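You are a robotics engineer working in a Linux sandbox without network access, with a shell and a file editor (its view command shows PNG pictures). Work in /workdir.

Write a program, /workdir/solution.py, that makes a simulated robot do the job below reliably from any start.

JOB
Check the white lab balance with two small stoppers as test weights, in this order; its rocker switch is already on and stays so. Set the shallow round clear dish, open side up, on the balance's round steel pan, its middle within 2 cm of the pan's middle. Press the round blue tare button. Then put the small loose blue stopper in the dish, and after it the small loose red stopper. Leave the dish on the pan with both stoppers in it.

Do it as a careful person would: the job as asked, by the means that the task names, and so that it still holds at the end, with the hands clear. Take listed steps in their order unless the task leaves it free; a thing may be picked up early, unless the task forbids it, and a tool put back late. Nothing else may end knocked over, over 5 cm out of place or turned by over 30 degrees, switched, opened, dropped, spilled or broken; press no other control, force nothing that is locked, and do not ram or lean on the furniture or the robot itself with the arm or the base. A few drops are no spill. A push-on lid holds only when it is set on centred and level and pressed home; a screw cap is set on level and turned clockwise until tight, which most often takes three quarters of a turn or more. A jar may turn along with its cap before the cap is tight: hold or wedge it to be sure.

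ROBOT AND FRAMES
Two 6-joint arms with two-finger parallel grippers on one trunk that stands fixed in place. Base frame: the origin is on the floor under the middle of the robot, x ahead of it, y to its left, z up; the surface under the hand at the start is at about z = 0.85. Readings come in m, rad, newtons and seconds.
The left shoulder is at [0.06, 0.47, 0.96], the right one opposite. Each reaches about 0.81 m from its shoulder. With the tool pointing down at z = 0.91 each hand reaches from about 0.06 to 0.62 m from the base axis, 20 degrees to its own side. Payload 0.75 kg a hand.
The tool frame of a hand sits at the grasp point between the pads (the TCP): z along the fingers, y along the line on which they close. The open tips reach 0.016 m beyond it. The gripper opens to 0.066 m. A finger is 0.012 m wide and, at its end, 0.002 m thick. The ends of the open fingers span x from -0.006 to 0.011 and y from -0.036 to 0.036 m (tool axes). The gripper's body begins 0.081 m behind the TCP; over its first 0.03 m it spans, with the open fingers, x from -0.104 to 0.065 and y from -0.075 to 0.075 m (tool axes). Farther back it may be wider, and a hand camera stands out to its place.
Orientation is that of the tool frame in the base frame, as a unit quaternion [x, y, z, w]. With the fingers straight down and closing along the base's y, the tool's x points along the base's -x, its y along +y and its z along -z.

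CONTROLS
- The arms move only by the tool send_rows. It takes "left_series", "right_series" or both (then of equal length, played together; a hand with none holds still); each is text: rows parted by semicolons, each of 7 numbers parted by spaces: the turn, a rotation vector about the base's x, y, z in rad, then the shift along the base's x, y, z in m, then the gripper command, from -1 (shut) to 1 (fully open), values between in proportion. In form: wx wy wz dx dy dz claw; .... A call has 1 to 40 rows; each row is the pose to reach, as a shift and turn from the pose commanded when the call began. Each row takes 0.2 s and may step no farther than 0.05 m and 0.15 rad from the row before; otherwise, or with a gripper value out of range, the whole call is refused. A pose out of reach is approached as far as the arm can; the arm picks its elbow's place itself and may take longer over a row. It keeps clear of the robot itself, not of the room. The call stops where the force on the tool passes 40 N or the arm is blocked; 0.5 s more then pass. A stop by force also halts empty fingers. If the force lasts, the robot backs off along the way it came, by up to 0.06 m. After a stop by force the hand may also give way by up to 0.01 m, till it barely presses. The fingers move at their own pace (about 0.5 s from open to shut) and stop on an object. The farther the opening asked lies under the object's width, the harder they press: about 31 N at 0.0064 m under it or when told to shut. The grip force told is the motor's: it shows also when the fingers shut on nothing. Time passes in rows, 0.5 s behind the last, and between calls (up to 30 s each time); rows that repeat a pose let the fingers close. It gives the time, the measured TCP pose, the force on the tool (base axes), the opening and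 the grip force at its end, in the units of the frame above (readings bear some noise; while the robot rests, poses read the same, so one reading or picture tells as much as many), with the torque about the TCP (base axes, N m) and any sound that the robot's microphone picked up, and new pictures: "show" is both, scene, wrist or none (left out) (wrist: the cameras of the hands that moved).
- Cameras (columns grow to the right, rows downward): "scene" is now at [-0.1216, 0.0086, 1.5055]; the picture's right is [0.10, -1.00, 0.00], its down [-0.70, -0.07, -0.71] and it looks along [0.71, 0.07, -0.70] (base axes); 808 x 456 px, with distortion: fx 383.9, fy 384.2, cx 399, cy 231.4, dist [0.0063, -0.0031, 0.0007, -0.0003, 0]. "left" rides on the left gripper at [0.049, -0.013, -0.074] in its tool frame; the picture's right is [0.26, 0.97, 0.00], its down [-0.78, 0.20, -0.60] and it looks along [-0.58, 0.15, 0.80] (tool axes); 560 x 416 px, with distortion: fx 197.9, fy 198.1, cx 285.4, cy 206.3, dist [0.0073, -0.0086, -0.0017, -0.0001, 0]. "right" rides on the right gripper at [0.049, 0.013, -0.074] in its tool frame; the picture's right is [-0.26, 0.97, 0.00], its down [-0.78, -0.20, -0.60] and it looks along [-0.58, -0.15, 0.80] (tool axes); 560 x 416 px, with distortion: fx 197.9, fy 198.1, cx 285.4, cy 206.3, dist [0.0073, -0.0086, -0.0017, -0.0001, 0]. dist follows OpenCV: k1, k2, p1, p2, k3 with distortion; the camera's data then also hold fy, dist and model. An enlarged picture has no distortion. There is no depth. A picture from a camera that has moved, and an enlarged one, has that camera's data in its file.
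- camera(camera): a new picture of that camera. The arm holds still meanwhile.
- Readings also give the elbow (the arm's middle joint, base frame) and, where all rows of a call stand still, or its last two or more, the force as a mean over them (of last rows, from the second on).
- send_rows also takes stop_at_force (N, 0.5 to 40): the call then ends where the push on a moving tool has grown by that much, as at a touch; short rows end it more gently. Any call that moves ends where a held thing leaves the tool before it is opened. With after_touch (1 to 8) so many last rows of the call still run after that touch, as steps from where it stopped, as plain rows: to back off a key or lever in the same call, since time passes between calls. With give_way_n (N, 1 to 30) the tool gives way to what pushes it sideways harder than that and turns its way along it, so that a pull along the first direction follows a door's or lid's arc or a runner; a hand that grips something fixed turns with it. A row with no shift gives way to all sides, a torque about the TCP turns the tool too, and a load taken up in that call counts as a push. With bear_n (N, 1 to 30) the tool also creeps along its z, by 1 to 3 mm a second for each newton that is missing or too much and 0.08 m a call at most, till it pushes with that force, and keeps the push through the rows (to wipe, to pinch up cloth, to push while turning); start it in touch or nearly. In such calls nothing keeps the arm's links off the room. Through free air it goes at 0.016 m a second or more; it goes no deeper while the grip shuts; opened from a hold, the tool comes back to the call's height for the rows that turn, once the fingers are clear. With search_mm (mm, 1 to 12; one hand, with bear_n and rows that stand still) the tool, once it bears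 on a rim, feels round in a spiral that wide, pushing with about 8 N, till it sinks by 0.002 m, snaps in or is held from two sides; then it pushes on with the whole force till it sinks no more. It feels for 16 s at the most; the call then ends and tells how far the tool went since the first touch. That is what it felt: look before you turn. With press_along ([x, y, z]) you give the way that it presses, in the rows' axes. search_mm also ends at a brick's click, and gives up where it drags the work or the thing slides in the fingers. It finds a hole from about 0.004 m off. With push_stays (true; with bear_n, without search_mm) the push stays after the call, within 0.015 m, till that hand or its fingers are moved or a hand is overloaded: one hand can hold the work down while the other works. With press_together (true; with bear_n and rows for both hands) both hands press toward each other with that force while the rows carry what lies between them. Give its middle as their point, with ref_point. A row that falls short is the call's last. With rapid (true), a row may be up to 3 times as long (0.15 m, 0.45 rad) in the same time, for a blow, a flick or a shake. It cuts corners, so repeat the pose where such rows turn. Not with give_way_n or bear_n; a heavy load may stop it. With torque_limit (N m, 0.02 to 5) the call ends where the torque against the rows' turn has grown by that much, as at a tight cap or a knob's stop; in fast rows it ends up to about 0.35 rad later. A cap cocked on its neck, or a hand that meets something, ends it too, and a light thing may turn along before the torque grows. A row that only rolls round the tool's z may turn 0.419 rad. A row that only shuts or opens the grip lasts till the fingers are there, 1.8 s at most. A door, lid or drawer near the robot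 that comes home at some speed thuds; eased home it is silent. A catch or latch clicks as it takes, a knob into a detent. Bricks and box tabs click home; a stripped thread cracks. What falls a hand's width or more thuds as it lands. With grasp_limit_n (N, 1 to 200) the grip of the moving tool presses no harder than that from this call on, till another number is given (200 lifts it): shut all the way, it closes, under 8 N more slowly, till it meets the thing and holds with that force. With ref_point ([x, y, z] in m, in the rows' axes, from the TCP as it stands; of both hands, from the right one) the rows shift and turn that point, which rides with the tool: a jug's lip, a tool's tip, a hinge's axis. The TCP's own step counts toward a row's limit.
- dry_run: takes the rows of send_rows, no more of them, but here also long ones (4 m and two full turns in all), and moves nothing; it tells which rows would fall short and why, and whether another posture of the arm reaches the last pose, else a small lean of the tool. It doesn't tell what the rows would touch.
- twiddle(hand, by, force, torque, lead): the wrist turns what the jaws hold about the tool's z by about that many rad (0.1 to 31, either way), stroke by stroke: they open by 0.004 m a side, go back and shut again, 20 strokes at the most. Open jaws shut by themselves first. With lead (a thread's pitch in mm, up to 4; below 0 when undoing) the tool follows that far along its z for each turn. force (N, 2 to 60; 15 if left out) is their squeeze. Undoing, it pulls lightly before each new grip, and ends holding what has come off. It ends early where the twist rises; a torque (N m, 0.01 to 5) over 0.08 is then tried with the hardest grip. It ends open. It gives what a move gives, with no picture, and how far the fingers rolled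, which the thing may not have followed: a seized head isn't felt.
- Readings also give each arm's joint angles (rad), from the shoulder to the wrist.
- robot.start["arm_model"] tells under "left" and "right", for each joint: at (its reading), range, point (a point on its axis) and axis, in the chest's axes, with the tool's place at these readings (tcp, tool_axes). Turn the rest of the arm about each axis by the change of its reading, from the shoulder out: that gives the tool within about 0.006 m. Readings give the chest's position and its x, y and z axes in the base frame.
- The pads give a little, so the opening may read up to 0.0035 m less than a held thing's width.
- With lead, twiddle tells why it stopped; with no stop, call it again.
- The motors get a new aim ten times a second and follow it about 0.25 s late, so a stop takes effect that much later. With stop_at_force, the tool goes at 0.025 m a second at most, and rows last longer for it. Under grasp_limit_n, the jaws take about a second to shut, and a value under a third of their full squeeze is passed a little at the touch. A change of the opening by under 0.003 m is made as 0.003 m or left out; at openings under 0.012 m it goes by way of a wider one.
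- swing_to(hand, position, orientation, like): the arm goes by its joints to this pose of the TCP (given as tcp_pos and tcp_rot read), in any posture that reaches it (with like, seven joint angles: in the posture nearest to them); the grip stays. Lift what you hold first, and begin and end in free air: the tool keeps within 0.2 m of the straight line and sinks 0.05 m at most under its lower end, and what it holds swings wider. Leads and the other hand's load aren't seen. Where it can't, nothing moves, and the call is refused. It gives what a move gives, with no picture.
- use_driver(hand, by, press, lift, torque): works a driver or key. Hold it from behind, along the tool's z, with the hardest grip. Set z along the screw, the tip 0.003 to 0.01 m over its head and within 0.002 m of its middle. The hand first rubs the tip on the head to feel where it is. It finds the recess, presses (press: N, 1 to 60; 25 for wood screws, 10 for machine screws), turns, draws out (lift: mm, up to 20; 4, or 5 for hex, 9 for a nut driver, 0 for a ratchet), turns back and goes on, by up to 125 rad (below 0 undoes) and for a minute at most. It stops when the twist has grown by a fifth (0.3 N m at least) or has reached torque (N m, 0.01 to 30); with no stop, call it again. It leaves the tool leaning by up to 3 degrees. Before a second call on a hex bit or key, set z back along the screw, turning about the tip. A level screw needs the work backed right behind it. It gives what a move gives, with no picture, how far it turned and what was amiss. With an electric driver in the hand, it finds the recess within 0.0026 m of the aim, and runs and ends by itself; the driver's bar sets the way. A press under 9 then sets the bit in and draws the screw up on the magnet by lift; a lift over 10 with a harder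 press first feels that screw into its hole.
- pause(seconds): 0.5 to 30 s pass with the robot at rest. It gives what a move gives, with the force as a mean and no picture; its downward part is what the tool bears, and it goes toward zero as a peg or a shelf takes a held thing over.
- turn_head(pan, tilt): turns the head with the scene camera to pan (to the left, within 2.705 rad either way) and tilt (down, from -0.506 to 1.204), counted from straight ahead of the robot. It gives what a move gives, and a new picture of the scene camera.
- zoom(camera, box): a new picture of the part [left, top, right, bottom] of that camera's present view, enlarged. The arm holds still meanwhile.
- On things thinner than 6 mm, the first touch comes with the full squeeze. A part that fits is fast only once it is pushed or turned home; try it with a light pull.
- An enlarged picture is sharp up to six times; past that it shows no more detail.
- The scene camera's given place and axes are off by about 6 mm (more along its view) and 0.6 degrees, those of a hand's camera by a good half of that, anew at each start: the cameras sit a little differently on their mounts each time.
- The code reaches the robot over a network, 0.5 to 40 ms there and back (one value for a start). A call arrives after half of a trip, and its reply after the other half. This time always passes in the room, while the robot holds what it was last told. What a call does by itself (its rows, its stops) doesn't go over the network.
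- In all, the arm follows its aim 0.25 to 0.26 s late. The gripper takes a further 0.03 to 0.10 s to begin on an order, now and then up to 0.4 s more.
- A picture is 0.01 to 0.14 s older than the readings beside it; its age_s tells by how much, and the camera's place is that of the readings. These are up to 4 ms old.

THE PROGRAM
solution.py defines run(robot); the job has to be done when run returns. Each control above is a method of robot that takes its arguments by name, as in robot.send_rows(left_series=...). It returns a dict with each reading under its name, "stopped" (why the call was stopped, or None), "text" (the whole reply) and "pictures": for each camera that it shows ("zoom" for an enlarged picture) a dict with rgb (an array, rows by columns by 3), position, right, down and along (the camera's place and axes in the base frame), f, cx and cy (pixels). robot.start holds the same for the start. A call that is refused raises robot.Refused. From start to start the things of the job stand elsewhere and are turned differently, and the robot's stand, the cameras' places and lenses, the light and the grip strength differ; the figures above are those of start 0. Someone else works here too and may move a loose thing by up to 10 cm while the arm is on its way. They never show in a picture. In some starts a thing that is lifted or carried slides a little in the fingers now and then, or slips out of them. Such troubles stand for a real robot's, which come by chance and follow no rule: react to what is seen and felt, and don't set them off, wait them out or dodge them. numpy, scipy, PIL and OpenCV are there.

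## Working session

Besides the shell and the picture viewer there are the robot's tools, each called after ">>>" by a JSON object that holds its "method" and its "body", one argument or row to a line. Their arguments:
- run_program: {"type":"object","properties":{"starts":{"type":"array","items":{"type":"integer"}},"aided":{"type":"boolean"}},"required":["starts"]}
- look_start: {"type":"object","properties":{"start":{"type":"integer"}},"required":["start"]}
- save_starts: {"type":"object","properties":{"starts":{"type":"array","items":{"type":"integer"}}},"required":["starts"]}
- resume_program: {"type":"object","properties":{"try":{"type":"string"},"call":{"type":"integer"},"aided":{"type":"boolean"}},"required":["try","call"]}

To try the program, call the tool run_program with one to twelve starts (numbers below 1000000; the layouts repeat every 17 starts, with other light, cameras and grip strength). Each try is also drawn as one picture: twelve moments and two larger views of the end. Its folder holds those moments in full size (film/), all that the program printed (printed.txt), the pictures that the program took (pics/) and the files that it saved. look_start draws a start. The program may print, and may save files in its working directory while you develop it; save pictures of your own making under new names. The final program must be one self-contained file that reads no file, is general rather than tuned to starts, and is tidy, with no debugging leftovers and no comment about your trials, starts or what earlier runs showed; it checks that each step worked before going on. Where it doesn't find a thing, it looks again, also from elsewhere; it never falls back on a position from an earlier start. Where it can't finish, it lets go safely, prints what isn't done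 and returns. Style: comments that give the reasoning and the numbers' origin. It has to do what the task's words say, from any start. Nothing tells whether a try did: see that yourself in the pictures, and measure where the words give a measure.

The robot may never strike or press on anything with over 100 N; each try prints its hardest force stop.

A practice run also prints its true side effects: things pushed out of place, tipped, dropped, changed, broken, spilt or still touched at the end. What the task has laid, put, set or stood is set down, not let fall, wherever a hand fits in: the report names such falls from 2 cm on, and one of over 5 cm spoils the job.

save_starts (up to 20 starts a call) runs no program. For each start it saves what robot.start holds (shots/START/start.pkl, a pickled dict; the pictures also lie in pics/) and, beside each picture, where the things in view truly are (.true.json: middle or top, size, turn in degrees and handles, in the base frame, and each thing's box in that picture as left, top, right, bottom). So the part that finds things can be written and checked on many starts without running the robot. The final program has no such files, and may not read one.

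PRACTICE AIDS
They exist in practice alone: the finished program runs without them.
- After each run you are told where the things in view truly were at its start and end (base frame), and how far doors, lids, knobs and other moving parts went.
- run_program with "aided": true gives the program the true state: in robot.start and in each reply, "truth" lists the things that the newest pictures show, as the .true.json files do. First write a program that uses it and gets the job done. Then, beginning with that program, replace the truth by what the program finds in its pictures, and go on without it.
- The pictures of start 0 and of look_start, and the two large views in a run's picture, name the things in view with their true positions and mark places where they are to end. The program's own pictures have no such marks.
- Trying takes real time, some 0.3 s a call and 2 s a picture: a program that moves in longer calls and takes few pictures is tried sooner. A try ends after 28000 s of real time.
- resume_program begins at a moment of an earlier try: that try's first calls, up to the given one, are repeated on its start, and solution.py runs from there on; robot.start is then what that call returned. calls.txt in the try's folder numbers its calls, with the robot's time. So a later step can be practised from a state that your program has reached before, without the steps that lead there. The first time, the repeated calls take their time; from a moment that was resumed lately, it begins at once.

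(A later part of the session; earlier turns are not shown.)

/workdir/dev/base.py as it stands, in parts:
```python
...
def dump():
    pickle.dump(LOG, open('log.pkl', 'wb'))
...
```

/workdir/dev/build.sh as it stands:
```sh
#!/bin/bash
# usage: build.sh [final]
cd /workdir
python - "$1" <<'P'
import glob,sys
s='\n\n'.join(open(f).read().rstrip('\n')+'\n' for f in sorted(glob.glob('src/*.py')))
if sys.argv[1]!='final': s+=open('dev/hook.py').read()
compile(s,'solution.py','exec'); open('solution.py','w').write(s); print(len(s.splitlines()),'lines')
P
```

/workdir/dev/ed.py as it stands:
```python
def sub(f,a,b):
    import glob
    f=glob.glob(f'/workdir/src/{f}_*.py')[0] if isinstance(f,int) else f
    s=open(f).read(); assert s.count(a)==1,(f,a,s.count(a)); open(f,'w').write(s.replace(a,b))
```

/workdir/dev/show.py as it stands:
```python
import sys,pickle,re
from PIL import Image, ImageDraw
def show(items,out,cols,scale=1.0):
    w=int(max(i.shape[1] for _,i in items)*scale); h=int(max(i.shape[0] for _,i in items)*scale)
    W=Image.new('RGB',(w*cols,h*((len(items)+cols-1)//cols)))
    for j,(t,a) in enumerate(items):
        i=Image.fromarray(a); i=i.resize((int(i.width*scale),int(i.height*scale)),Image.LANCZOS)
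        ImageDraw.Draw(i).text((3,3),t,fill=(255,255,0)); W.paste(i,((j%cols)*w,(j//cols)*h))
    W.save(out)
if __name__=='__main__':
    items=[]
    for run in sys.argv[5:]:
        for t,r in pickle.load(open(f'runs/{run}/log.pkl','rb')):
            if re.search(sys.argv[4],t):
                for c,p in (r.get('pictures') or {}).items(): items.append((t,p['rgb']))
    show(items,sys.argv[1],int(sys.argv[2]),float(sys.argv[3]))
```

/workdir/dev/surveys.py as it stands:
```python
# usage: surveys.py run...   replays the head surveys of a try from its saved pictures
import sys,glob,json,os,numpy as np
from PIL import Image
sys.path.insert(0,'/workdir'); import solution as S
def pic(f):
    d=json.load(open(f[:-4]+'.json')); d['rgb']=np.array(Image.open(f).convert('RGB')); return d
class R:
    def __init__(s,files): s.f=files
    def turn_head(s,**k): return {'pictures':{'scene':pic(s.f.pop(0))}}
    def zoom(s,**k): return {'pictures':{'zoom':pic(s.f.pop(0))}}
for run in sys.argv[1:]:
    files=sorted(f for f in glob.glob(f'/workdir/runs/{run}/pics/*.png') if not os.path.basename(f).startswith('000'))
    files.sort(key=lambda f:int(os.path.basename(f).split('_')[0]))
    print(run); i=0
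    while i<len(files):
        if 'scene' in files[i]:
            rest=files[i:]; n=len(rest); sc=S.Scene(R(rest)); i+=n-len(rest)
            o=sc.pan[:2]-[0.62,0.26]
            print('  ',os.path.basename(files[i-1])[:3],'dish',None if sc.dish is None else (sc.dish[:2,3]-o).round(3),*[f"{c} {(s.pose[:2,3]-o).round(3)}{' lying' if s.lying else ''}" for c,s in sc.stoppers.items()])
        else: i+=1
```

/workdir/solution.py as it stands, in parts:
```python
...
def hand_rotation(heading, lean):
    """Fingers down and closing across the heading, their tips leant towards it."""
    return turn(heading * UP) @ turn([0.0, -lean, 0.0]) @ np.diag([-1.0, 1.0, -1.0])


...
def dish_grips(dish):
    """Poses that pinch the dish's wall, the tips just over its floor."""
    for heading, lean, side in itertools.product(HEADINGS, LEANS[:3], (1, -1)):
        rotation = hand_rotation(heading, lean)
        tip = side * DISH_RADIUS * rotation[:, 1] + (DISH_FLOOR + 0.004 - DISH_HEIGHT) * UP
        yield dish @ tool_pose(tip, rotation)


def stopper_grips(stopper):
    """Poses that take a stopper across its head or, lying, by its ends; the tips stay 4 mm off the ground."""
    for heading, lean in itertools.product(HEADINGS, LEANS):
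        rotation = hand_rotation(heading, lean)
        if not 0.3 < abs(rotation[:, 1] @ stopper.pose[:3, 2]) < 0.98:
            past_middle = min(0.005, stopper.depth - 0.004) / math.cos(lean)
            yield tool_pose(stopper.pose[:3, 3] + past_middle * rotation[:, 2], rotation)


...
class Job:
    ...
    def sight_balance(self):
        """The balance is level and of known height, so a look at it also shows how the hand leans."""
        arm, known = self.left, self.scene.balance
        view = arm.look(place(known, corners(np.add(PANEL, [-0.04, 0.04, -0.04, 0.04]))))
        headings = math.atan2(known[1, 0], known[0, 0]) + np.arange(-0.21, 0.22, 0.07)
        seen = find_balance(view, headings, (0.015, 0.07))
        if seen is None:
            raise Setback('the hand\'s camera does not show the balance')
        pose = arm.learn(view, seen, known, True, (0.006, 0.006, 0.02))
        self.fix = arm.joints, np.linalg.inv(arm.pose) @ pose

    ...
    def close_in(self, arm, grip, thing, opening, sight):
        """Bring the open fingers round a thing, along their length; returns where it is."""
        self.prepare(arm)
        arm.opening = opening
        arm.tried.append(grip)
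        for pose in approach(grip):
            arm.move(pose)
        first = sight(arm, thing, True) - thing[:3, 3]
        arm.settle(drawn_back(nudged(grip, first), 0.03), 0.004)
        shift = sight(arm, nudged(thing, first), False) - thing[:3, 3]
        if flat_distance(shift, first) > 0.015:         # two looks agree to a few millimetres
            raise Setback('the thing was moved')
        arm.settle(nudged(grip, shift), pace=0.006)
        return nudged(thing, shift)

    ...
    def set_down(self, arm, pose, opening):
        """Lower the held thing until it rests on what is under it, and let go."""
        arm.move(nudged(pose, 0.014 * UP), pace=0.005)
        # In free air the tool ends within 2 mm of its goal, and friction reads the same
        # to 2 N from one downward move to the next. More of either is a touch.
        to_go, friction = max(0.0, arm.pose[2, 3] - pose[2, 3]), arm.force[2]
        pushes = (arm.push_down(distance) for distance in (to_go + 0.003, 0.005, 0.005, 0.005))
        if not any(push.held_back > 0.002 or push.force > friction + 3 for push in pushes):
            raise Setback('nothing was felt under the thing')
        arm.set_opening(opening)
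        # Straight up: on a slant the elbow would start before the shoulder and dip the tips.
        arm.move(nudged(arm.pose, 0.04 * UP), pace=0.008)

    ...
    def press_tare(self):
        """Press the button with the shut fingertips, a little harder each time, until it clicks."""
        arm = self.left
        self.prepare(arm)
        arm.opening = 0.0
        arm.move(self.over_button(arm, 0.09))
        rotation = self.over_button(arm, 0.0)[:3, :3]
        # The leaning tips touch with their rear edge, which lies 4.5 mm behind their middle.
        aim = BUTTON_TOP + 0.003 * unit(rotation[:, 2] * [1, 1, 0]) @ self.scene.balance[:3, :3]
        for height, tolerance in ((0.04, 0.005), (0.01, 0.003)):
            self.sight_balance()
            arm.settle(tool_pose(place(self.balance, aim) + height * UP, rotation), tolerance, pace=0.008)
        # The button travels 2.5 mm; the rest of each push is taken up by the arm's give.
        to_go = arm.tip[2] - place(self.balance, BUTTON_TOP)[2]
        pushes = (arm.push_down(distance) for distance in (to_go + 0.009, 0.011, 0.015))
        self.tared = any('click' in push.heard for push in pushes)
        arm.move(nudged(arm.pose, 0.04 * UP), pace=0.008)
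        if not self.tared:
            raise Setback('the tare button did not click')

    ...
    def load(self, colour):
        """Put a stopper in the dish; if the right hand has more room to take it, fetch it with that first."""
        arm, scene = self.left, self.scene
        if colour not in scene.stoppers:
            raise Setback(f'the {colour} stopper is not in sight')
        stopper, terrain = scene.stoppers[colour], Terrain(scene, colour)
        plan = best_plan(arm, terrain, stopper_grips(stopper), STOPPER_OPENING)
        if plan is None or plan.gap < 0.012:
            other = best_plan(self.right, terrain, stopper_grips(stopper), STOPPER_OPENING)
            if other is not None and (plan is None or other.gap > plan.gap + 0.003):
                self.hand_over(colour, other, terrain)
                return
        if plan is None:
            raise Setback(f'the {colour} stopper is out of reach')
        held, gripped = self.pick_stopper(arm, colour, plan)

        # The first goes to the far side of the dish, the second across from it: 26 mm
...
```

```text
truly, at the start (base frame, m): petri dish middle [0.294, 0.132, 0.857], turned 88.0 degrees; balance pan top [0.62, 0.26, 0.913], turned -90.0 degrees; balance tare button middle [0.51, 0.226, 0.904], slid to -0.0 (shut 0.0, open 0.002); spare stopper middle [0.265, -0.053, 0.859], turned 141.0 degrees; spare stopper middle [0.342, 0.212, 0.859], turned 102.0 degrees; glass thermometer middle [0.41, -0.005, 0.854], turned 0.0 degrees; hotplate heat dial middle [0.488, 0.035, 0.9], turned to 270.0 degrees (shut 270.0, open 0.0); hotplate stir dial middle [0.488, -0.055, 0.9], turned to 0.0 degrees (shut 0.0, open 180.0); balance power switch middle [0.51, 0.195, 0.903], turned to 9.0 degrees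 (shut -9.0, open 9.0); block heater power switch middle [0.477, -0.184, 0.878], turned to -9.0 degrees (shut -9.0, open 9.0); lab balance middle [0.585, 0.26, 0.878], turned -90.0 degrees; balance pan middle [0.62, 0.26, 0.907], turned -90.0 degrees; hotplate middle [0.63, -0.01, 0.9], turned -90.0 degrees; block heater temperature dial middle [0.468, -0.308, 0.883], turned to 0.0 degrees (shut 0.0, open 110.0); block heater middle [0.57, -0.25, 0.91], turned -90.0 degrees
truly, at the end (base frame, m): petri dish middle [0.626, 0.255, 0.92], turned 116.0 degrees; balance pan top [0.62, 0.26, 0.913], turned -90.0 degrees; balance tare button middle [0.51, 0.226, 0.904], slid to -0.0 (shut 0.0, open 0.002); spare stopper middle [0.64, 0.252, 0.926], turned 116.0 degrees; spare stopper middle [0.613, 0.256, 0.926], turned 131.0 degrees; colorimeter filter dial middle [0.514, -0.516, 0.921], turned to 0.0 degrees (shut 0.0, open 110.0); colorimeter read button middle [0.51, -0.461, 0.912], slid to -0.0 (shut 0.0, open 0.002); colorimeter zero button middle [0.51, -0.423, 0.912], slid to -0.0 (shut 0.0, open 0.002); colorimeter power switch middle [0.478, -0.52, 0.881], turned to -9.0 degrees (shut -9.0, open 9.0); block heater temperature dial middle [0.468, -0.308, 0.883], turned to 0.0 degrees (shut 0.0, open 110.0); vortex mixer mode dial middle [0.477, -0.648, 0.883], turned to 50.0 degrees (shut 0.0, open 100.0); colorimeter lid middle [0.619, -0.435, 0.96], turned to -0.0 degrees (shut 0.0, open 100.0); cream colorimeter middle [0.575, -0.475, 0.88], turned -90.0 degrees; vortex mixer speed dial middle [0.477, -0.703, 0.883], turned to 0.0 degrees (shut 0.0, open 140.0); vortex mixer cup middle [0.577, -0.675, 0.951], slid to -0.0 (shut 0.0, open 0.003); vortex mixer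 middle [0.565, -0.675, 0.893], turned -90.0 degrees
truly, parts that move: balance tare button slides from 0 (shut) to 2 (open) mm: -0 at the start, -0 to 2.5 on the way, -0 at the end; hotplate heat dial turns from 270 (shut) to 0 (open) degrees: 270 at the start, 270 to 270 on the way, 270 at the end; hotplate stir dial turns from 0 (shut) to 180 (open) degrees: 0 at the start, 0 to 0 on the way, 0 at the end; balance power switch turns from -9 (shut) to 9 (open) degrees: 9 at the start, 9 to 9 on the way, 9 at the end; block heater power switch turns from -9 (shut) to 9 (open) degrees: -9 at the start, -9 to -9 on the way, -9 at the end; block heater temperature dial turns from 0 (shut) to 110 (open) degrees: 0 at the start, 0 to 0 on the way, 0 at the end; colorimeter filter dial turns from 0 (shut) to 110 (open) degrees: 0 at the start, 0 to 0 on the way, 0 at the end; colorimeter read button slides from 0 (shut) to 2 (open) mm: -0 at the start, -0 to -0 on the way, -0 at the end
Setback: the blue stopper is not where it was
Done.

start 271828: the program ran to its end; ended at 166 s after 126 calls; force stops 0; side effects: none; picture: runs/017_start271828/film.png
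truly, at the start (base frame, m): petri dish middle [0.279, 0.203, 0.857], turned -146.0 degrees; balance pan top [0.62, 0.26, 0.913], turned -90.0 degrees; balance tare button middle [0.51, 0.226, 0.904], slid to -0.0 (shut 0.0, open 0.002); spare stopper middle [0.45, -0.077, 0.859], turned -86.0 degrees; spare stopper middle [0.297, 0.308, 0.859], turned -85.0 degrees; colorimeter read button middle [0.51, -0.461, 0.912], slid to -0.0 (shut 0.0, open 0.002); colorimeter filter dial middle [0.514, -0.516, 0.921], turned to 0.0 degrees (shut 0.0, open 110.0); colorimeter zero button middle [0.51, -0.423, 0.912], slid to -0.0 (shut 0.0, open 0.002); colorimeter power switch middle [0.479, -0.52, 0.881], turned to -9.0 degrees (shut -9.0, open 9.0); block heater temperature dial middle [0.468, -0.308, 0.883], turned to 0.0 degrees (shut 0.0, open 110.0); cream colorimeter middle [0.575, -0.475, 0.88], turned -90.0 degrees; colorimeter lid middle [0.619, -0.435, 0.96], turned to -0.0 degrees (shut 0.0, open 100.0); vortex mixer mode dial middle [0.478, -0.647, 0.883], turned to 50.0 degrees (shut 0.0, open 100.0); vortex mixer speed dial middle [0.478, -0.702, 0.883], turned to 0.0 degrees (shut 0.0, open 140.0); balance power switch middle [0.51, 0.195, 0.903], turned to 9.0 degrees (shut -9.0, open 9.0); block heater timer button middle [0.477, -0.228, 0.878], slid to -0.0 (shut 0.0, open 0.002)
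truly, at the end (base frame, m): petri dish middle [0.624, 0.259, 0.92], turned -125.0 degrees; balance pan top [0.62, 0.26, 0.913], turned -90.0 degrees; balance tare button middle [0.51, 0.226, 0.904], slid to -0.0 (shut 0.0, open 0.002); spare stopper middle [0.638, 0.255, 0.926], turned 2.0 degrees; spare stopper middle [0.611, 0.262, 0.926], turned -75.0 degrees; colorimeter filter dial middle [0.514, -0.516, 0.921], turned to 0.0 degrees (shut 0.0, open 110.0); colorimeter read button middle [0.51, -0.461, 0.912], slid to -0.0 (shut 0.0, open 0.002); colorimeter zero button middle [0.51, -0.423, 0.912], slid to -0.0 (shut 0.0, open 0.002); colorimeter power switch middle [0.479, -0.52, 0.881], turned to -9.0 degrees (shut -9.0, open 9.0); block heater temperature dial middle [0.468, -0.308, 0.883], turned to 0.0 degrees (shut 0.0, open 110.0); vortex mixer mode dial middle [0.478, -0.647, 0.883], turned to 50.0 degrees (shut 0.0, open 100.0); colorimeter lid middle [0.619, -0.435, 0.96], turned to -0.0 degrees (shut 0.0, open 100.0); cream colorimeter middle [0.575, -0.475, 0.88], turned -90.0 degrees; vortex mixer cup middle [0.577, -0.675, 0.951], slid to -0.0 (shut 0.0, open 0.003); vortex mixer speed dial middle [0.478, -0.702, 0.883], turned to 0.0 degrees (shut 0.0, open 140.0); block heater timer button middle [0.477, -0.228, 0.878], slid to -0.0 (shut 0.0, open 0.002)
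truly, parts that move: balance tare button slides from 0 (shut) to 2 (open) mm: -0 at the start, -0 to 2.5 on the way, -0 at the end; colorimeter read button slides from 0 (shut) to 2 (open) mm: -0 at the start, -0 to -0 on the way, -0 at the end; colorimeter filter dial turns from 0 (shut) to 110 (open) degrees: 0 at the start, 0 to 0 on the way, 0 at the end; colorimeter zero button slides from 0 (shut) to 2 (open) mm: -0 at the start, -0 to -0 on the way, -0 at the end; colorimeter power switch turns from -9 (shut) to 9 (open) degrees: -9 at the start, -9 to -9 on the way, -9 at the end; block heater temperature dial turns from 0 (shut) to 110 (open) degrees: 0 at the start, 0 to 0 on the way, 0 at the end; colorimeter lid turns from 0 (shut) to 100 (open) degrees: -0 at the start, -0 to -0 on the way, -0 at the end; vortex mixer mode dial turns from 0 (shut) to 100 (open) degrees: 50 at the start, 50 to 50 on the way, 50 at the end
Done.

start 654321: the program ran to its end; ended at 148 s after 113 calls; force stops 0; side effects: none; picture: runs/017_start654321/film.png
truly, at the start (base frame, m): petri dish middle [0.368, 0.147, 0.857], turned -1.0 degrees; balance pan top [0.62, 0.26, 0.913], turned -90.0 degrees; balance tare button middle [0.51, 0.226, 0.904], slid to -0.0 (shut 0.0, open 0.002); spare stopper middle [0.259, 0.013, 0.859], turned 149.0 degrees; spare stopper middle [0.405, 0.306, 0.859], turned 76.0 degrees; glass thermometer middle [0.41, -0.005, 0.854], turned 0.0 degrees; hotplate stir dial middle [0.488, -0.055, 0.9], turned to 0.0 degrees (shut 0.0, open 180.0); hotplate heat dial middle [0.488, 0.035, 0.9], turned to 270.0 degrees (shut 270.0, open 0.0); block heater power switch middle [0.478, -0.184, 0.878], turned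 to -9.0 degrees (shut -9.0, open 9.0); balance power switch middle [0.51, 0.195, 0.903], turned to 9.0 degrees (shut -9.0, open 9.0); block heater timer button middle [0.477, -0.228, 0.878], slid to -0.0 (shut 0.0, open 0.002); lab balance middle [0.585, 0.26, 0.878], turned -90.0 degrees; balance pan middle [0.62, 0.26, 0.907], turned -90.0 degrees; hotplate middle [0.63, -0.01, 0.9], turned -90.0 degrees; block heater temperature dial middle [0.468, -0.308, 0.883], turned to 0.0 degrees (shut 0.0, open 110.0); block heater middle [0.57, -0.25, 0.91], turned -90.0 degrees
truly, at the end (base frame, m): petri dish middle [0.621, 0.257, 0.92], turned 26.0 degrees; balance pan top [0.62, 0.26, 0.913], turned -90.0 degrees; balance tare button middle [0.51, 0.226, 0.904], slid to -0.0 (shut 0.0, open 0.002); spare stopper middle [0.636, 0.255, 0.926], turned 140.0 degrees; spare stopper middle [0.608, 0.259, 0.926], turned 86.0 degrees; colorimeter filter dial middle [0.514, -0.516, 0.921], turned to 0.0 degrees (shut 0.0, open 110.0); colorimeter read button middle [0.51, -0.461, 0.912], slid to -0.0 (shut 0.0, open 0.002); colorimeter zero button middle [0.51, -0.423, 0.912], slid to -0.0 (shut 0.0, open 0.002); colorimeter power switch middle [0.479, -0.52, 0.881], turned to -9.0 degrees (shut -9.0, open 9.0); block heater temperature dial middle [0.468, -0.308, 0.883], turned to 0.0 degrees (shut 0.0, open 110.0); vortex mixer mode dial middle [0.478, -0.647, 0.883], turned to 50.0 degrees (shut 0.0, open 100.0); colorimeter lid middle [0.619, -0.435, 0.96], turned to -0.0 degrees (shut 0.0, open 100.0); cream colorimeter middle [0.575, -0.475, 0.88], turned -90.0 degrees; vortex mixer speed dial middle [0.478, -0.702, 0.883], turned to 0.0 degrees (shut 0.0, open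 140.0); vortex mixer cup middle [0.577, -0.675, 0.951], slid to -0.0 (shut 0.0, open 0.003); block heater timer button middle [0.477, -0.228, 0.878], slid to -0.0 (shut 0.0, open 0.002)
truly, parts that move: balance tare button slides from 0 (shut) to 2 (open) mm: -0 at the start, -0 to 2.5 on the way, -0 at the end; hotplate stir dial turns from 0 (shut) to 180 (open) degrees: 0 at the start, 0 to 0 on the way, 0 at the end; hotplate heat dial turns from 270 (shut) to 0 (open) degrees: 270 at the start, 270 to 270 on the way, 270 at the end; block heater power switch turns from -9 (shut) to 9 (open) degrees: -9 at the start, -9 to -9 on the way, -9 at the end; balance power switch turns from -9 (shut) to 9 (open) degrees: 9 at the start, 9 to 9 on the way, 9 at the end; block heater timer button slides from 0 (shut) to 2 (open) mm: -0 at the start, -0 to -0 on the way, -0 at the end; block heater temperature dial turns from 0 (shut) to 110 (open) degrees: 0 at the start, 0 to 0 on the way, 0 at the end; colorimeter filter dial turns from 0 (shut) to 110 (open) degrees: 0 at the start, 0 to 0 on the way, 0 at the end
Setback: the dish is not where it was
Done.
```

```bash
cd /workdir && python dev/surveys.py 017_start99991 017_start61803 017_start86420 017_start123456 017_start654321; tail -n +75 runs/017_start99991/calls.txt | awk '{printf "%s:%s:%s ",$1,$2,substr($4,1,4)}'; echo; python - <<'E'
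import glob,os
from PIL import Image, ImageDraw
def zs(s): return sorted(glob.glob(f'runs/017_start{s}/pics/*.png'),key=lambda f:int(os.path.basename(f).split('_')[0]))
f=zs(57721); print([os.path.basename(x)[:7] for x in f[3:24]])
sc=[i for i,x in enumerate(f) if 'scene' in x][1:]
items=[f[sc[1]+4],f[sc[1]+5],f[-1],zs(99991)[-1]]
sheet=Image.new('RGB',(1000,640))
for i,x in enumerate(items):
    im=Image.open(x).convert('RGB'); im.thumbnail((500,320)); ImageDraw.Draw(im).text((4,4),x[5:],fill=(255,255,0)); sheet.paste(im,((i%2)*500,(i//2)*320))
sheet.save('/tmp/a.png')
E
```

```text
017_start99991
   007 dish [0.345 0.074] blue [ 0.32  -0.021] red [0.441 0.249]
   034 dish [0.414 0.287] blue [ 0.32  -0.021] red [0.379 0.203] lying
   055 dish [0.374 0.269] blue [ 0.32  -0.021] red [0.379 0.203] lying
   086 dish [0.626 0.267] blue [ 0.32  -0.021] red [0.379 0.203] lying
   105 dish [0.626 0.267] blue [ 0.32  -0.021] red [0.379 0.203] lying
   136 dish [0.628 0.266] blue [0.645 0.261] red [0.379 0.203] lying
   163 dish [0.628 0.261] blue [0.645 0.257] red [0.622 0.268] lying
017_start61803
   006 dish [0.371 0.15 ] blue [0.263 0.018] red [0.408 0.307]
   043 dish [0.621 0.261] blue [0.263 0.018] red [0.408 0.307]
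   062 dish [0.621 0.261] blue [0.263 0.018] red [0.408 0.307]
   076 dish [0.621 0.261] blue [0.276 0.084] red [0.408 0.307]
   105 dish [0.625 0.26 ] blue [0.643 0.256] red [0.408 0.307]
   137 dish [0.628 0.259] blue [0.646 0.255] red [0.622 0.261]
017_start86420
   007 dish [0.269 0.175] blue [ 0.3  -0.05] red [0.36  0.245]
   041 dish [0.622 0.259] blue [ 0.3  -0.05] red [0.36  0.245]
   060 dish [0.622 0.259] blue [ 0.3  -0.05] red [0.36  0.245]
   090 dish [0.624 0.258] blue [0.641 0.253] red [0.36  0.245]
   102 dish [0.624 0.258] blue [0.641 0.253] red [0.35  0.313]
   129 dish [0.624 0.257] blue [0.642 0.252] red [0.616 0.261]
017_start123456
   007 dish [0.296 0.135] blue [ 0.267 -0.049] red [0.344 0.215]
   041 dish [0.62  0.257] blue [ 0.267 -0.049] red [0.344 0.215]
   059 dish [0.62  0.257] blue [ 0.267 -0.049] red [0.344 0.215]
   074 dish [0.62  0.256] blue [0.258 0.004] red [0.344 0.215]
   105 dish [0.623 0.255] blue [0.64  0.254] red [0.344 0.215]
   134 dish [0.625 0.255] blue [0.643 0.253] red [0.616 0.257]
017_start654321
   007 dish [0.371 0.149] blue [0.264 0.015] red [0.408 0.306]
   026 dish [0.421 0.14 ] blue [0.264 0.015] red [0.408 0.306]
   056 dish [0.613 0.259] blue [0.264 0.015] red [0.408 0.306]
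   075 dish [0.613 0.259] blue [0.264 0.015] red [0.408 0.306]
   105 dish [0.616 0.258] blue [0.634 0.258] red [0.408 0.306]
   134 dish [0.62  0.257] blue [0.638 0.257] red [0.611 0.261]
75:96.4:zoom 76:98.5:send 77:99.6:send 78:100.6:send 79:100.6:zoom 80:102.5:send 81:104.6:send 82:105.4:send 83:107.3:send 84:108.9:send 85:111.8:send 86:112.9:turn 87:112.9:zoom 88:113.0:zoom 89:113.1:zoom 90:118.7:send 91:120.2:send 92:120.3:zoom 93:122.1:send 94:123.0:send 95:123.1:zoom 96:124.8:send 97:125.8:send 98:126.8:send 99:128.2:send 100:130.2:send 101:133.5:send 102:134.9:send 103:137.8:send 104:137.9:zoom 105:139.8:send 106:141.6:send 107:142.3:send 108:143.5:send 109:145.4:send 110:146.8:send 111:150.3:send 112:151.4:turn 113:151.4:zoom 114:151.5:zoom 115:151.6:zoom 116:156.1:send 117:157.7:send 118:157.7:zoom 119:159.6:send 120:160.5:send 121:160.5:zoom 122:162.6:send 123:163.9:send 124:165.9:send 125:169.0:send 126:170.6:send 127:173.3:send 128:173.4:zoom 129:174.8:send 130:176.8:send 131:177.5:send 132:178.8:send 133:180.8:send 134:182.3:send 135:185.6:send 136:186.7:turn 137:186.7:zoom 138:186.8:zoom 139:186.9:zoom 
['004_sce', '005_zoo', '006_zoo', '007_zoo', '010_zoo', '013_zoo', '016_zoo', '019_zoo', '023_zoo', '028_zoo', '038_sce', '039_zoo', '040_zoo', '041_zoo', '043_zoo', '046_zoo', '057_sce', '058_zoo', '059_zoo', '060_zoo', '063_zoo']
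```

View /tmp/a.png

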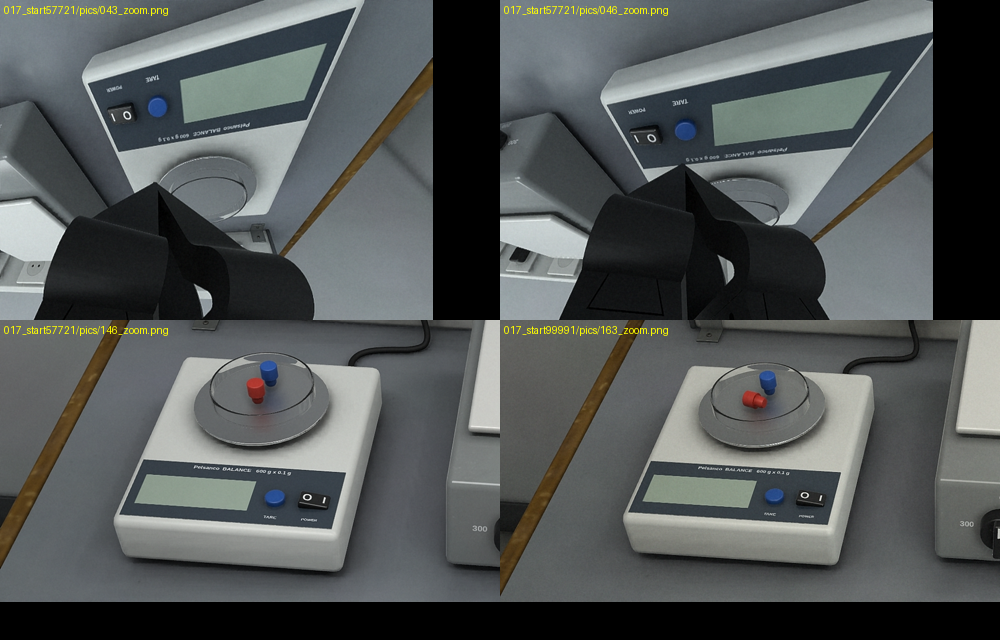

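```bash
cd /workdir && sed -n 12,46p runs/017_start99991/calls.txt | awk '{printf "%s:%s:%s ",$1,$2,substr($4,1,4)}'; echo; python - <<'E'
import glob,os
from PIL import Image, ImageDraw
f=sorted(glob.glob('runs/017_start99991/pics/*.png'),key=lambda f:int(os.path.basename(f).split('_')[0]))
f=[x for x in f if 15<int(os.path.basename(x)[:3])<60]
print([os.path.basename(x)[:7] for x in f])
sc=[i for i,x in enumerate(f) if 'scene' in x]
items=[f[sc[0]-1],f[sc[0]+1],f[sc[1]-2],f[sc[1]-1],f[sc[1]+1]]
sheet=Image.new('RGB',(1200,600))
for i,x in enumerate(items):
    im=Image.open(x).convert('RGB'); im.thumbnail((400,300)); ImageDraw.Draw(im).text((4,4),os.path.basename(x),fill=(255,255,0)); sheet.paste(im,((i%3)*400,(i//3)*300))
sheet.save('/tmp/a.png')
E
```

```text
12:17.4:send 13:19.0:send 14:19.0:zoom 15:20.8:send 16:20.9:zoom 17:22.6:send 18:24.0:send 19:25.8:send 20:25.8:zoom 21:28.4:send 22:29.7:send 23:31.8:send 24:33.1:send 25:35.7:send 26:36.7:turn 27:36.8:zoom 28:36.8:zoom 29:36.9:zoom 30:40.4:send 31:41.9:send 32:42.0:zoom 33:44.0:send 34:44.0:zoom 35:46.0:send 36:47.0:send 37:48.3:send 38:50.1:send 39:50.1:zoom 40:51.3:send 41:52.5:send 42:54.5:send 43:57.4:send 44:58.5:turn 45:58.5:zoom 46:58.6:zoom 
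['016_zoo', '019_zoo', '023_zoo', '031_sce', '032_zoo', '033_zoo', '034_zoo', '038_zoo', '040_zoo', '046_zoo', '052_sce', '053_zoo', '054_zoo', '055_zoo', '059_zoo']
```

View /tmp/a.png

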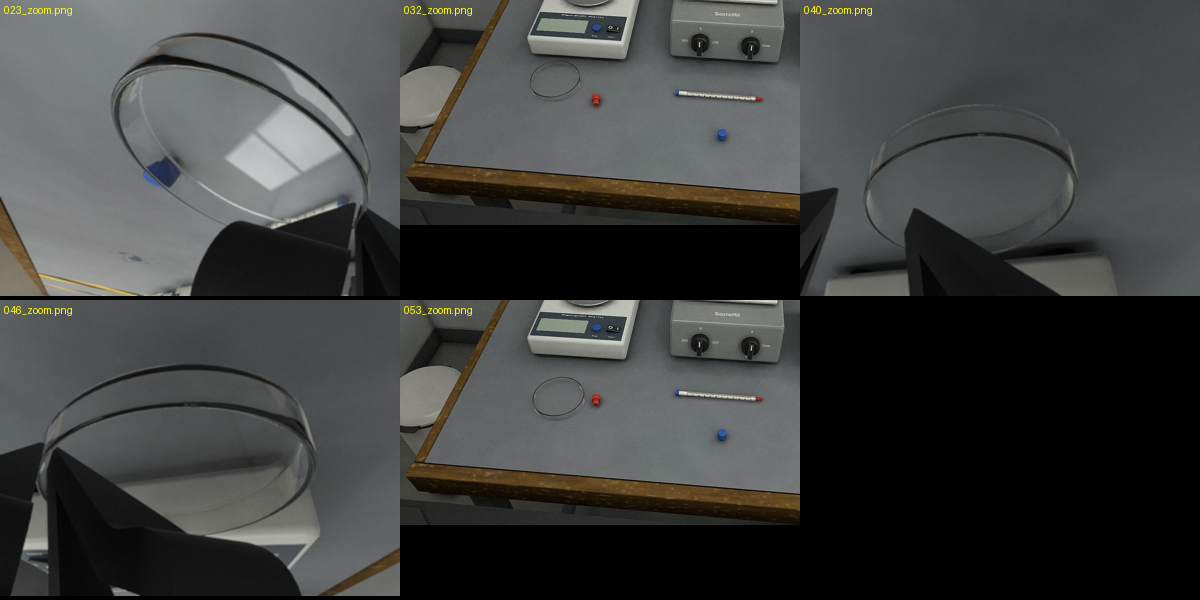

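```bash
cd /workdir && cp solution.py /tmp/solution_final_v1.py && dev/build.sh && cat dev/lib.py && grep -h "sight_held_dish" runs/01[0-5]_*/notes.txt | wc -l
```

```text
1449 lines
import glob, pickle, sys, time
for _f in sorted(glob.glob('/workdir/src/*.py')): exec(compile(open(_f).read(), _f, 'exec'))
np.set_printoptions(suppress=True, linewidth=200, precision=4)
def load(run): return pickle.load(open(f'/workdir/runs/{run}/log.pkl','rb'))
def truth(r, name): return [x for x in r['truth'] if x['name'] == name]
def dots(img, px, col=(0,255,0), r=1):
    for u in np.asarray(px).reshape(-1,2):
        if np.abs(u).max()<5000: cv2.circle(img, tuple(int(round(v*16)) for v in u), r*16 if r else 8, col, -1, cv2.LINE_AA, 4)
sys.path.insert(0,'/workdir/dev')
from show import show
def hand_view(log, views, idx):
    for i,pose,tool,width in views:
        if i==idx:
            v=View(log[i][2]['pictures']['zoom']); v.pose=pose.copy()
            for side,piece in itertools.product((-1,1),FINGER_PIECES): v.hide(place(tool,on_finger(piece,side,width)))
            return v,tool,width
def masked(v):
    im=v.rgb.copy(); c,_=cv2.findContours((v.clear<0.5).astype(np.uint8),cv2.RETR_LIST,cv2.CHAIN_APPROX_NONE); cv2.drawContours(im,c,-1,(255,0,255),1); return im
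class Replay:
    """Feeds logged survey replies to Scene."""
    def __init__(s, log, idx): s.log, s.i = log, idx
    def _next(s, **k):
        s.i += 1; return s.log[s.i - 1][2]
    turn_head = zoom = _next
def surveys(log): return [i for i,(n,k,r) in enumerate(log) if n=='turn_head' and abs(k['pan']-HEAD_PANS[0])<1e-6]
def terrain_image(t):
    h=np.clip((t.widened[0]-BENCH)*4000,0,255).astype(np.uint8)[::-1,::-1]
    return np.dstack([h]*3)
74
```

>>> {"method": "run_program", "body": {
  "starts": [99991],
  "aided": true
}}

```text
start 99991: the program ran to its end; ended at 156 s after 116 calls; force stops 0; side effects: none; picture: runs/018_start99991/film.png
truly, at the start (base frame, m): petri dish middle [0.347, 0.079, 0.857], turned 93.0 degrees; balance pan top [0.62, 0.26, 0.913], turned -90.0 degrees; balance tare button middle [0.51, 0.226, 0.904], slid to -0.0 (shut 0.0, open 0.002); spare stopper middle [0.322, -0.013, 0.859], turned 124.0 degrees; spare stopper middle [0.443, 0.25, 0.859], turned -134.0 degrees; glass thermometer middle [0.41, -0.005, 0.854], turned 0.0 degrees; hotplate stir dial middle [0.488, -0.055, 0.9], turned to 0.0 degrees (shut 0.0, open 180.0); hotplate heat dial middle [0.488, 0.035, 0.9], turned to 270.0 degrees (shut 270.0, open 0.0); balance power switch middle [0.51, 0.195, 0.903], turned to 9.0 degrees (shut -9.0, open 9.0); block heater power switch middle [0.477, -0.184, 0.878], turned to -9.0 degrees (shut -9.0, open 9.0); block heater timer button middle [0.477, -0.228, 0.878], slid to -0.0 (shut 0.0, open 0.002); lab balance middle [0.585, 0.26, 0.878], turned -90.0 degrees; block heater temperature dial middle [0.468, -0.308, 0.883], turned to 0.0 degrees (shut 0.0, open 110.0); balance pan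 middle [0.62, 0.26, 0.907], turned -90.0 degrees; hotplate middle [0.63, -0.01, 0.9], turned -90.0 degrees; block heater middle [0.57, -0.25, 0.91], turned -90.0 degrees
truly, at the end (base frame, m): petri dish middle [0.617, 0.26, 0.92], turned 114.0 degrees; balance pan top [0.62, 0.26, 0.913], turned -90.0 degrees; balance tare button middle [0.51, 0.226, 0.904], slid to -0.0 (shut 0.0, open 0.002); spare stopper middle [0.631, 0.253, 0.926], turned 166.0 degrees; spare stopper middle [0.602, 0.264, 0.926], turned -156.0 degrees; colorimeter filter dial middle [0.514, -0.516, 0.921], turned to 0.0 degrees (shut 0.0, open 110.0); colorimeter read button middle [0.51, -0.461, 0.912], slid to -0.0 (shut 0.0, open 0.002); colorimeter zero button middle [0.51, -0.423, 0.912], slid to -0.0 (shut 0.0, open 0.002); colorimeter power switch middle [0.478, -0.52, 0.881], turned to -9.0 degrees (shut -9.0, open 9.0); block heater temperature dial middle [0.468, -0.308, 0.883], turned to 0.0 degrees (shut 0.0, open 110.0); vortex mixer mode dial middle [0.477, -0.648, 0.883], turned to 50.0 degrees (shut 0.0, open 100.0); colorimeter lid middle [0.619, -0.435, 0.96], turned to -0.0 degrees (shut 0.0, open 100.0); cream colorimeter middle [0.575, -0.475, 0.88], turned -90.0 degrees; vortex mixer speed dial middle [0.477, -0.703, 0.883], turned to 0.0 degrees (shut 0.0, open 140.0); vortex mixer cup middle [0.577, -0.675, 0.951], slid to -0.0 (shut 0.0, open 0.003); vortex mixer middle [0.565, -0.675, 0.893], turned -90.0 degrees
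truly, parts that move: balance tare button slides from 0 (shut) to 2 (open) mm: -0 at the start, -0 to 2.5 on the way, -0 at the end; hotplate stir dial turns from 0 (shut) to 180 (open) degrees: 0 at the start, 0 to 0 on the way, 0 at the end; hotplate heat dial turns from 270 (shut) to 0 (open) degrees: 270 at the start, 270 to 270 on the way, 270 at the end; balance power switch turns from -9 (shut) to 9 (open) degrees: 9 at the start, 9 to 9 on the way, 9 at the end; block heater power switch turns from -9 (shut) to 9 (open) degrees: -9 at the start, -9 to -9 on the way, -9 at the end; block heater timer button slides from 0 (shut) to 2 (open) mm: -0 at the start, -0 to -0 on the way, -0 at the end; block heater temperature dial turns from 0 (shut) to 110 (open) degrees: 0 at the start, 0 to 0 on the way, 0 at the end; colorimeter zero button slides from 0 (shut) to 2 (open) mm: -0 at the start, -0 to -0 on the way, -0 at the end
Setback: the red stopper is not where it was
Done.
```

```bash
cd /workdir && python - <<'E'
import glob,re,numpy as np
n=0; rows=[]
for f in sorted(glob.glob('runs/0*/notes.txt')):
    if int(f[5:8])<9: continue
    for l in open(f):
        if 'sight_held_dish' in l and 'SETBACK' not in l:
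            v=[np.array(x.split(),float) for x in re.findall(r'\[([-\d\. e]+)\]',l)]
            if len(v)!=4: continue
            n+=1
            d=np.linalg.norm(v[0]-v[1]); a=np.degrees(np.arccos(min(1,v[2]@v[3]/np.linalg.norm(v[2])/np.linalg.norm(v[3]))))
            rows.append(d)
            if d==0 or d>5 or a>1: print(f[5:-10],l.split(']')[0],'shift %.1f tilt %.1f'%(d,a),v[0],v[2])
print(n,np.percentile(rows,[5,50,95]))
E
cat > /tmp/probe.py <<'E'
import numpy as np
def run(robot):
    s=robot.start
    print({k:v for k,v in s.items() if k.startswith('left')})
    r=robot.camera(camera='left')
    print([t for t in r.get('truth',[]) if 'dish' in t['name']])
    r=robot.pause(seconds=0.5); print(r['left_width'],r['left_finger_force'],r['left_tcp_pos'],r['left_tcp_rot'])
    r=robot.zoom(camera='scene',box=[200,120,500,290])
    print([t for t in r.get('truth',[]) if 'dish' in t['name']])
E
cp /tmp/probe.py solution.py
```

```text
009_start11 [22 26s shift 6.6 tilt 0.0 [  4.5 -39.8   8.5] [-0.503  0.003 -0.864]
009_start13 [23 29s shift 8.9 tilt 0.0 [ 6.1 39.   8. ] [-0.491 -0.002 -0.871]
010_start12 [25 33s shift 5.0 tilt 7.9 [  2.1 -39.7   3.8] [-0.306 -0.047 -0.951]
010_start16 [32 40s shift 5.5 tilt 0.0 [  6.2 -40.5   8.2] [-0.507  0.005 -0.862]
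011_start1 [25 33s shift 0.0 tilt 0.0 [  2.1 -39.9  10.3] [-0.505 -0.002 -0.863]
012_start13 [24 30s shift 8.7 tilt 0.0 [ 7.  38.   8.5] [-0.505 -0.001 -0.863]
013_start14 [21 24s shift 5.4 tilt 0.0 [ 5.2 38.7  8.1] [-0.512 -0.    -0.859]
013_start7 [32 40s shift 6.0 tilt 0.0 [  4.5 -40.8   7. ] [-0.498 -0.001 -0.867]
013_start7 [52 66s shift 6.3 tilt 0.0 [ 5.2 39.1  8.4] [-0.505  0.001 -0.863]
013_start8 [42 52s shift 7.1 tilt 0.0 [  7.2 -40.5   8. ] [-0.509  0.002 -0.861]
014_start7 [21 25s shift 6.4 tilt 0.0 [  5.8 -40.2   8. ] [-0.426  0.004 -0.905]
015_start18 [25 32s shift 0.0 tilt 0.0 [  4.  -40.7   9.1] [-0.504 -0.004 -0.864]
015_start19 [25 32s shift 4.7 tilt 7.6 [  5.8 -39.6  14.5] [-0.324 -0.065 -0.944]
015_start23 [25 33s shift 0.0 tilt 0.0 [  5.  -40.4   9.8] [-0.506  0.01  -0.862]
015_start28 [36 45s shift 5.8 tilt 0.0 [ 5.2 40.   9.7] [-0.498 -0.004 -0.867]
018_start99991 [22 27s shift 7.0 tilt 0.0 [  4.1 -40.2   7.3] [-0.498 -0.    -0.867]
90 [0.34579065 2.74042274 6.51214852]
```

>>> {"method": "resume_program", "body": {
  "try": "017_start99991",
  "call": 20,
  "aided": true
}}

```text
start 99991: the program ran to its end; ended at 27 s after 3 calls; force stops 0; side effects: petri dish is still touched; picture: runs/019_start99991/film.png
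truly, at the start (base frame, m): petri dish middle [0.347, 0.079, 0.857], turned 93.0 degrees; balance pan top [0.62, 0.26, 0.913], turned -90.0 degrees; balance tare button middle [0.51, 0.226, 0.904], slid to -0.0 (shut 0.0, open 0.002); spare stopper middle [0.322, -0.013, 0.859], turned 124.0 degrees; spare stopper middle [0.443, 0.25, 0.859], turned -134.0 degrees; glass thermometer middle [0.41, -0.005, 0.854], turned 0.0 degrees; hotplate stir dial middle [0.488, -0.055, 0.9], turned to 0.0 degrees (shut 0.0, open 180.0); hotplate heat dial middle [0.488, 0.035, 0.9], turned to 270.0 degrees (shut 270.0, open 0.0); balance power switch middle [0.51, 0.195, 0.903], turned to 9.0 degrees (shut -9.0, open 9.0); block heater power switch middle [0.477, -0.184, 0.878], turned to -9.0 degrees (shut -9.0, open 9.0); block heater timer button middle [0.477, -0.228, 0.878], slid to -0.0 (shut 0.0, open 0.002); lab balance middle [0.585, 0.26, 0.878], turned -90.0 degrees; block heater temperature dial middle [0.468, -0.308, 0.883], turned to 0.0 degrees (shut 0.0, open 110.0); balance pan middle [0.62, 0.26, 0.907], turned -90.0 degrees; hotplate middle [0.63, -0.01, 0.9], turned -90.0 degrees; block heater middle [0.57, -0.25, 0.91], turned -90.0 degrees
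truly, at the end (base frame, m): petri dish middle [0.347, 0.082, 0.892], turned 86.0 degrees; balance pan top [0.62, 0.26, 0.913], turned -90.0 degrees; balance tare button middle [0.51, 0.226, 0.904], slid to -0.0 (shut 0.0, open 0.002); spare stopper middle [0.322, -0.013, 0.859], turned 124.0 degrees; spare stopper middle [0.443, 0.25, 0.859], turned -134.0 degrees; glass thermometer middle [0.41, -0.005, 0.854], turned 0.0 degrees; hotplate heat dial middle [0.488, 0.035, 0.9], turned to 270.0 degrees (shut 270.0, open 0.0); balance power switch middle [0.51, 0.195, 0.903], turned to 9.0 degrees (shut -9.0, open 9.0); hotplate stir dial middle [0.488, -0.055, 0.9], turned to 0.0 degrees (shut 0.0, open 180.0); lab balance middle [0.585, 0.26, 0.878], turned -90.0 degrees; hotplate middle [0.63, -0.01, 0.9], turned -90.0 degrees; balance pan middle [0.62, 0.26, 0.907], turned -90.0 degrees; block heater power switch middle [0.477, -0.184, 0.878], turned to -9.0 degrees (shut -9.0, open 9.0); colorimeter filter dial middle [0.514, -0.516, 0.921], turned to 0.0 degrees (shut 0.0, open 110.0); colorimeter read button middle [0.51, -0.461, 0.912], slid to -0.0 (shut 0.0, open 0.002); colorimeter zero button middle [0.51, -0.423, 0.912], slid to -0.0 (shut 0.0, open 0.002)
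truly, parts that move: balance tare button slides from 0 (shut) to 2 (open) mm: -0 at the start, -0 to -0 on the way, -0 at the end; hotplate stir dial turns from 0 (shut) to 180 (open) degrees: 0 at the start, 0 to 0 on the way, 0 at the end; hotplate heat dial turns from 270 (shut) to 0 (open) degrees: 270 at the start, 270 to 270 on the way, 270 at the end; balance power switch turns from -9 (shut) to 9 (open) degrees: 9 at the start, 9 to 9 on the way, 9 at the end; block heater power switch turns from -9 (shut) to 9 (open) degrees: -9 at the start, -9 to -9 on the way, -9 at the end; block heater timer button slides from 0 (shut) to 2 (open) mm: -0 at the start, -0 to -0 on the way, -0 at the end; block heater temperature dial turns from 0 (shut) to 110 (open) degrees: 0 at the start, 0 to 0 on the way, 0 at the end; colorimeter zero button slides from 0 (shut) to 2 (open) mm: -0 at the start, -0 to -0 on the way, -0 at the end
{'left_tcp_pos': [0.3765, 0.1058, 0.9079], 'left_tcp_rot': [0.402, 0.878, -0.102, 0.238], 'left_wrist_force': [-1.1, 2.6, -11.2], 'left_moment': [-0.29, -0.33, -0.03], 'left_width': 0.0018, 'left_finger_force': 31.6, 'left_joint angles': [0.86, 0.232, 0.0, 1.89, -0.028, 0.496, 0.023], 'left_elbow': [0.1429, 0.3741, 1.238]}
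[{'name': 'petri dish', 'centre': [0.346, 0.083, 0.891], 'size': [0.088, 0.088, 0.014], 'yaw': 86.0, 'tilt': 1, 'foot_top_z': [0.884, 0.899]}]
0.0018 32.0 [0.3769, 0.1058, 0.9085] [0.402, 0.878, -0.102, 0.239]
[{'name': 'petri dish', 'centre': [0.347, 0.082, 0.892], 'size': [0.088, 0.088, 0.014], 'yaw': 86.0, 'tilt': 1, 'foot_top_z': [0.884, 0.899]}]
```

```bash
cd /workdir && cp /tmp/solution_final_v1.py solution.py && ls runs | tail -2 && ls runs/$(ls runs | tail -1)/pics
```

```text
018_start99991
019_start99991
025_zoom.json
025_zoom.png
026_left.json
026_left.png
028_zoom.json
028_zoom.png
```

```bash
cd /workdir && python - <<'E'
import os
from PIL import Image, ImageDraw
items=['runs/017_start99991/pics/023_zoom.png','runs/019_start99991/pics/025_zoom.png','runs/019_start99991/pics/028_zoom.png']
sheet=Image.new('RGB',(1200,300))
for i,x in enumerate(items):
    im=Image.open(x).convert('RGB'); im.thumbnail((400,300)); ImageDraw.Draw(im).text((4,4),x[5:],fill=(255,255,0)); sheet.paste(im,(i*400,0))
sheet.save('/tmp/a.png')
E
cmp solution.py runs/017_start99991/solution.py && echo same
```

```text
same
```

View /tmp/a.png

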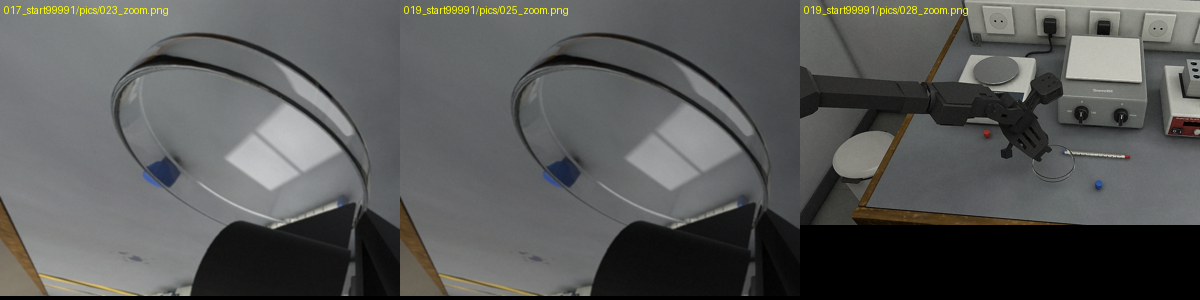

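```bash
cd /workdir && cat > /tmp/tidy2.py <<'EOF'
exec(open('dev/ed.py').read())
sub(5, '''        if seen is None:
            return held
''', '''        if seen is None:
            return held             # the fingers still feel it, and the next survey checks its place
''')
sub(5, '''        """Lower the held thing until it rests on what is under it, and let go."""
        arm.move''', '''        """Lower the held thing until it rests on what is under it, and let go.

        Each caller opens by 5 to 8 mm a side: free of the thing, short of its neighbours.
        The last 14 mm are felt for, as sag and a slide in the fingers can add up to 1 cm.
        """
        arm.move''')
sub(5, '''        if plan is None or plan.gap < 0.012:
''', '''        if plan is None or plan.gap < 0.012:            # less than the head's view can vouch for
''')
sub(5, '''        """Poses that take a stopper''', '''        """Poses that take a stopper''') if False else None
sub(5, '''        rotation = hand_rotation(heading, lean)
        if not 0.3 < abs(''', '''        rotation = hand_rotation(heading, lean)
        # Closing aslant to its axis would twist it out from between the pads.
        if not 0.3 < abs(''')
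sub(5, '''        """Bring the open fingers round a thing, along their length; returns where it is."""
''', '''        """Bring the open fingers round a thing, along their length; returns where it is.

        The camera looks from 9 cm and again from 3 cm, where little of the arm's error is left to show.
        """
''')
sub(5, '''        for height, tolerance in ((0.04, 0.005), (0.01, 0.003)):
''', '''        # The rocker switch is only 31 mm away, so the aim is renewed on the way down.
        for height, tolerance in ((0.04, 0.005), (0.01, 0.003)):
''')
EOF
python /tmp/tidy2.py && dev/build.sh final && awk 'length>116{print FNR": "length}' solution.py; python - <<'E'
import ast
def code(p):
    t=ast.parse(open(p).read())
    for n in ast.walk(t):
        if isinstance(n,(ast.FunctionDef,ast.ClassDef,ast.Module)) and ast.get_docstring(n): n.body=n.body[1:]
    return ast.dump(t)
print('same code apart from comments:',code('/workdir/solution.py')==code('/tmp/solution_final_v1.py'))
E
tail -28 solution.py
```

```text
1401 lines
same code apart from comments: True
        seen = self.sight_dish(arm, scene.dish, True)
        self.check_held(arm, colour)
        self.set_down(arm, nudged(release.pose, seen - rim), 0.026)

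    def let_go(self):
        """Take whatever is still held back the way it came, and set it down where it was."""
        for arm in (self.left, self.right):
            if arm.holding:
                origin, *way = arm.trail or [arm.pose]
                for pose in way[::-1]:
                    if pose[2, 3] > origin[2, 3] + 0.015:
                        arm.move(pose)
                self.set_down(arm, origin, arm.width + 0.014)


def run(robot):
    """Survey, do the first step that is undone, and so on; the last round only lets go and looks."""
    job = Job(robot)
    for rounds_left in range(ROUNDS, -1, -1):
        try:
            job.let_go()
            job.survey()
            if not job.undone or rounds_left == 0:
                break
            job.steps[job.undone[0]]()
        except (Setback, robot.Refused) as trouble:
            print('Setback:', trouble)
    print('Not done: ' + ', '.join(job.undone) if job.undone else 'Done.')
```

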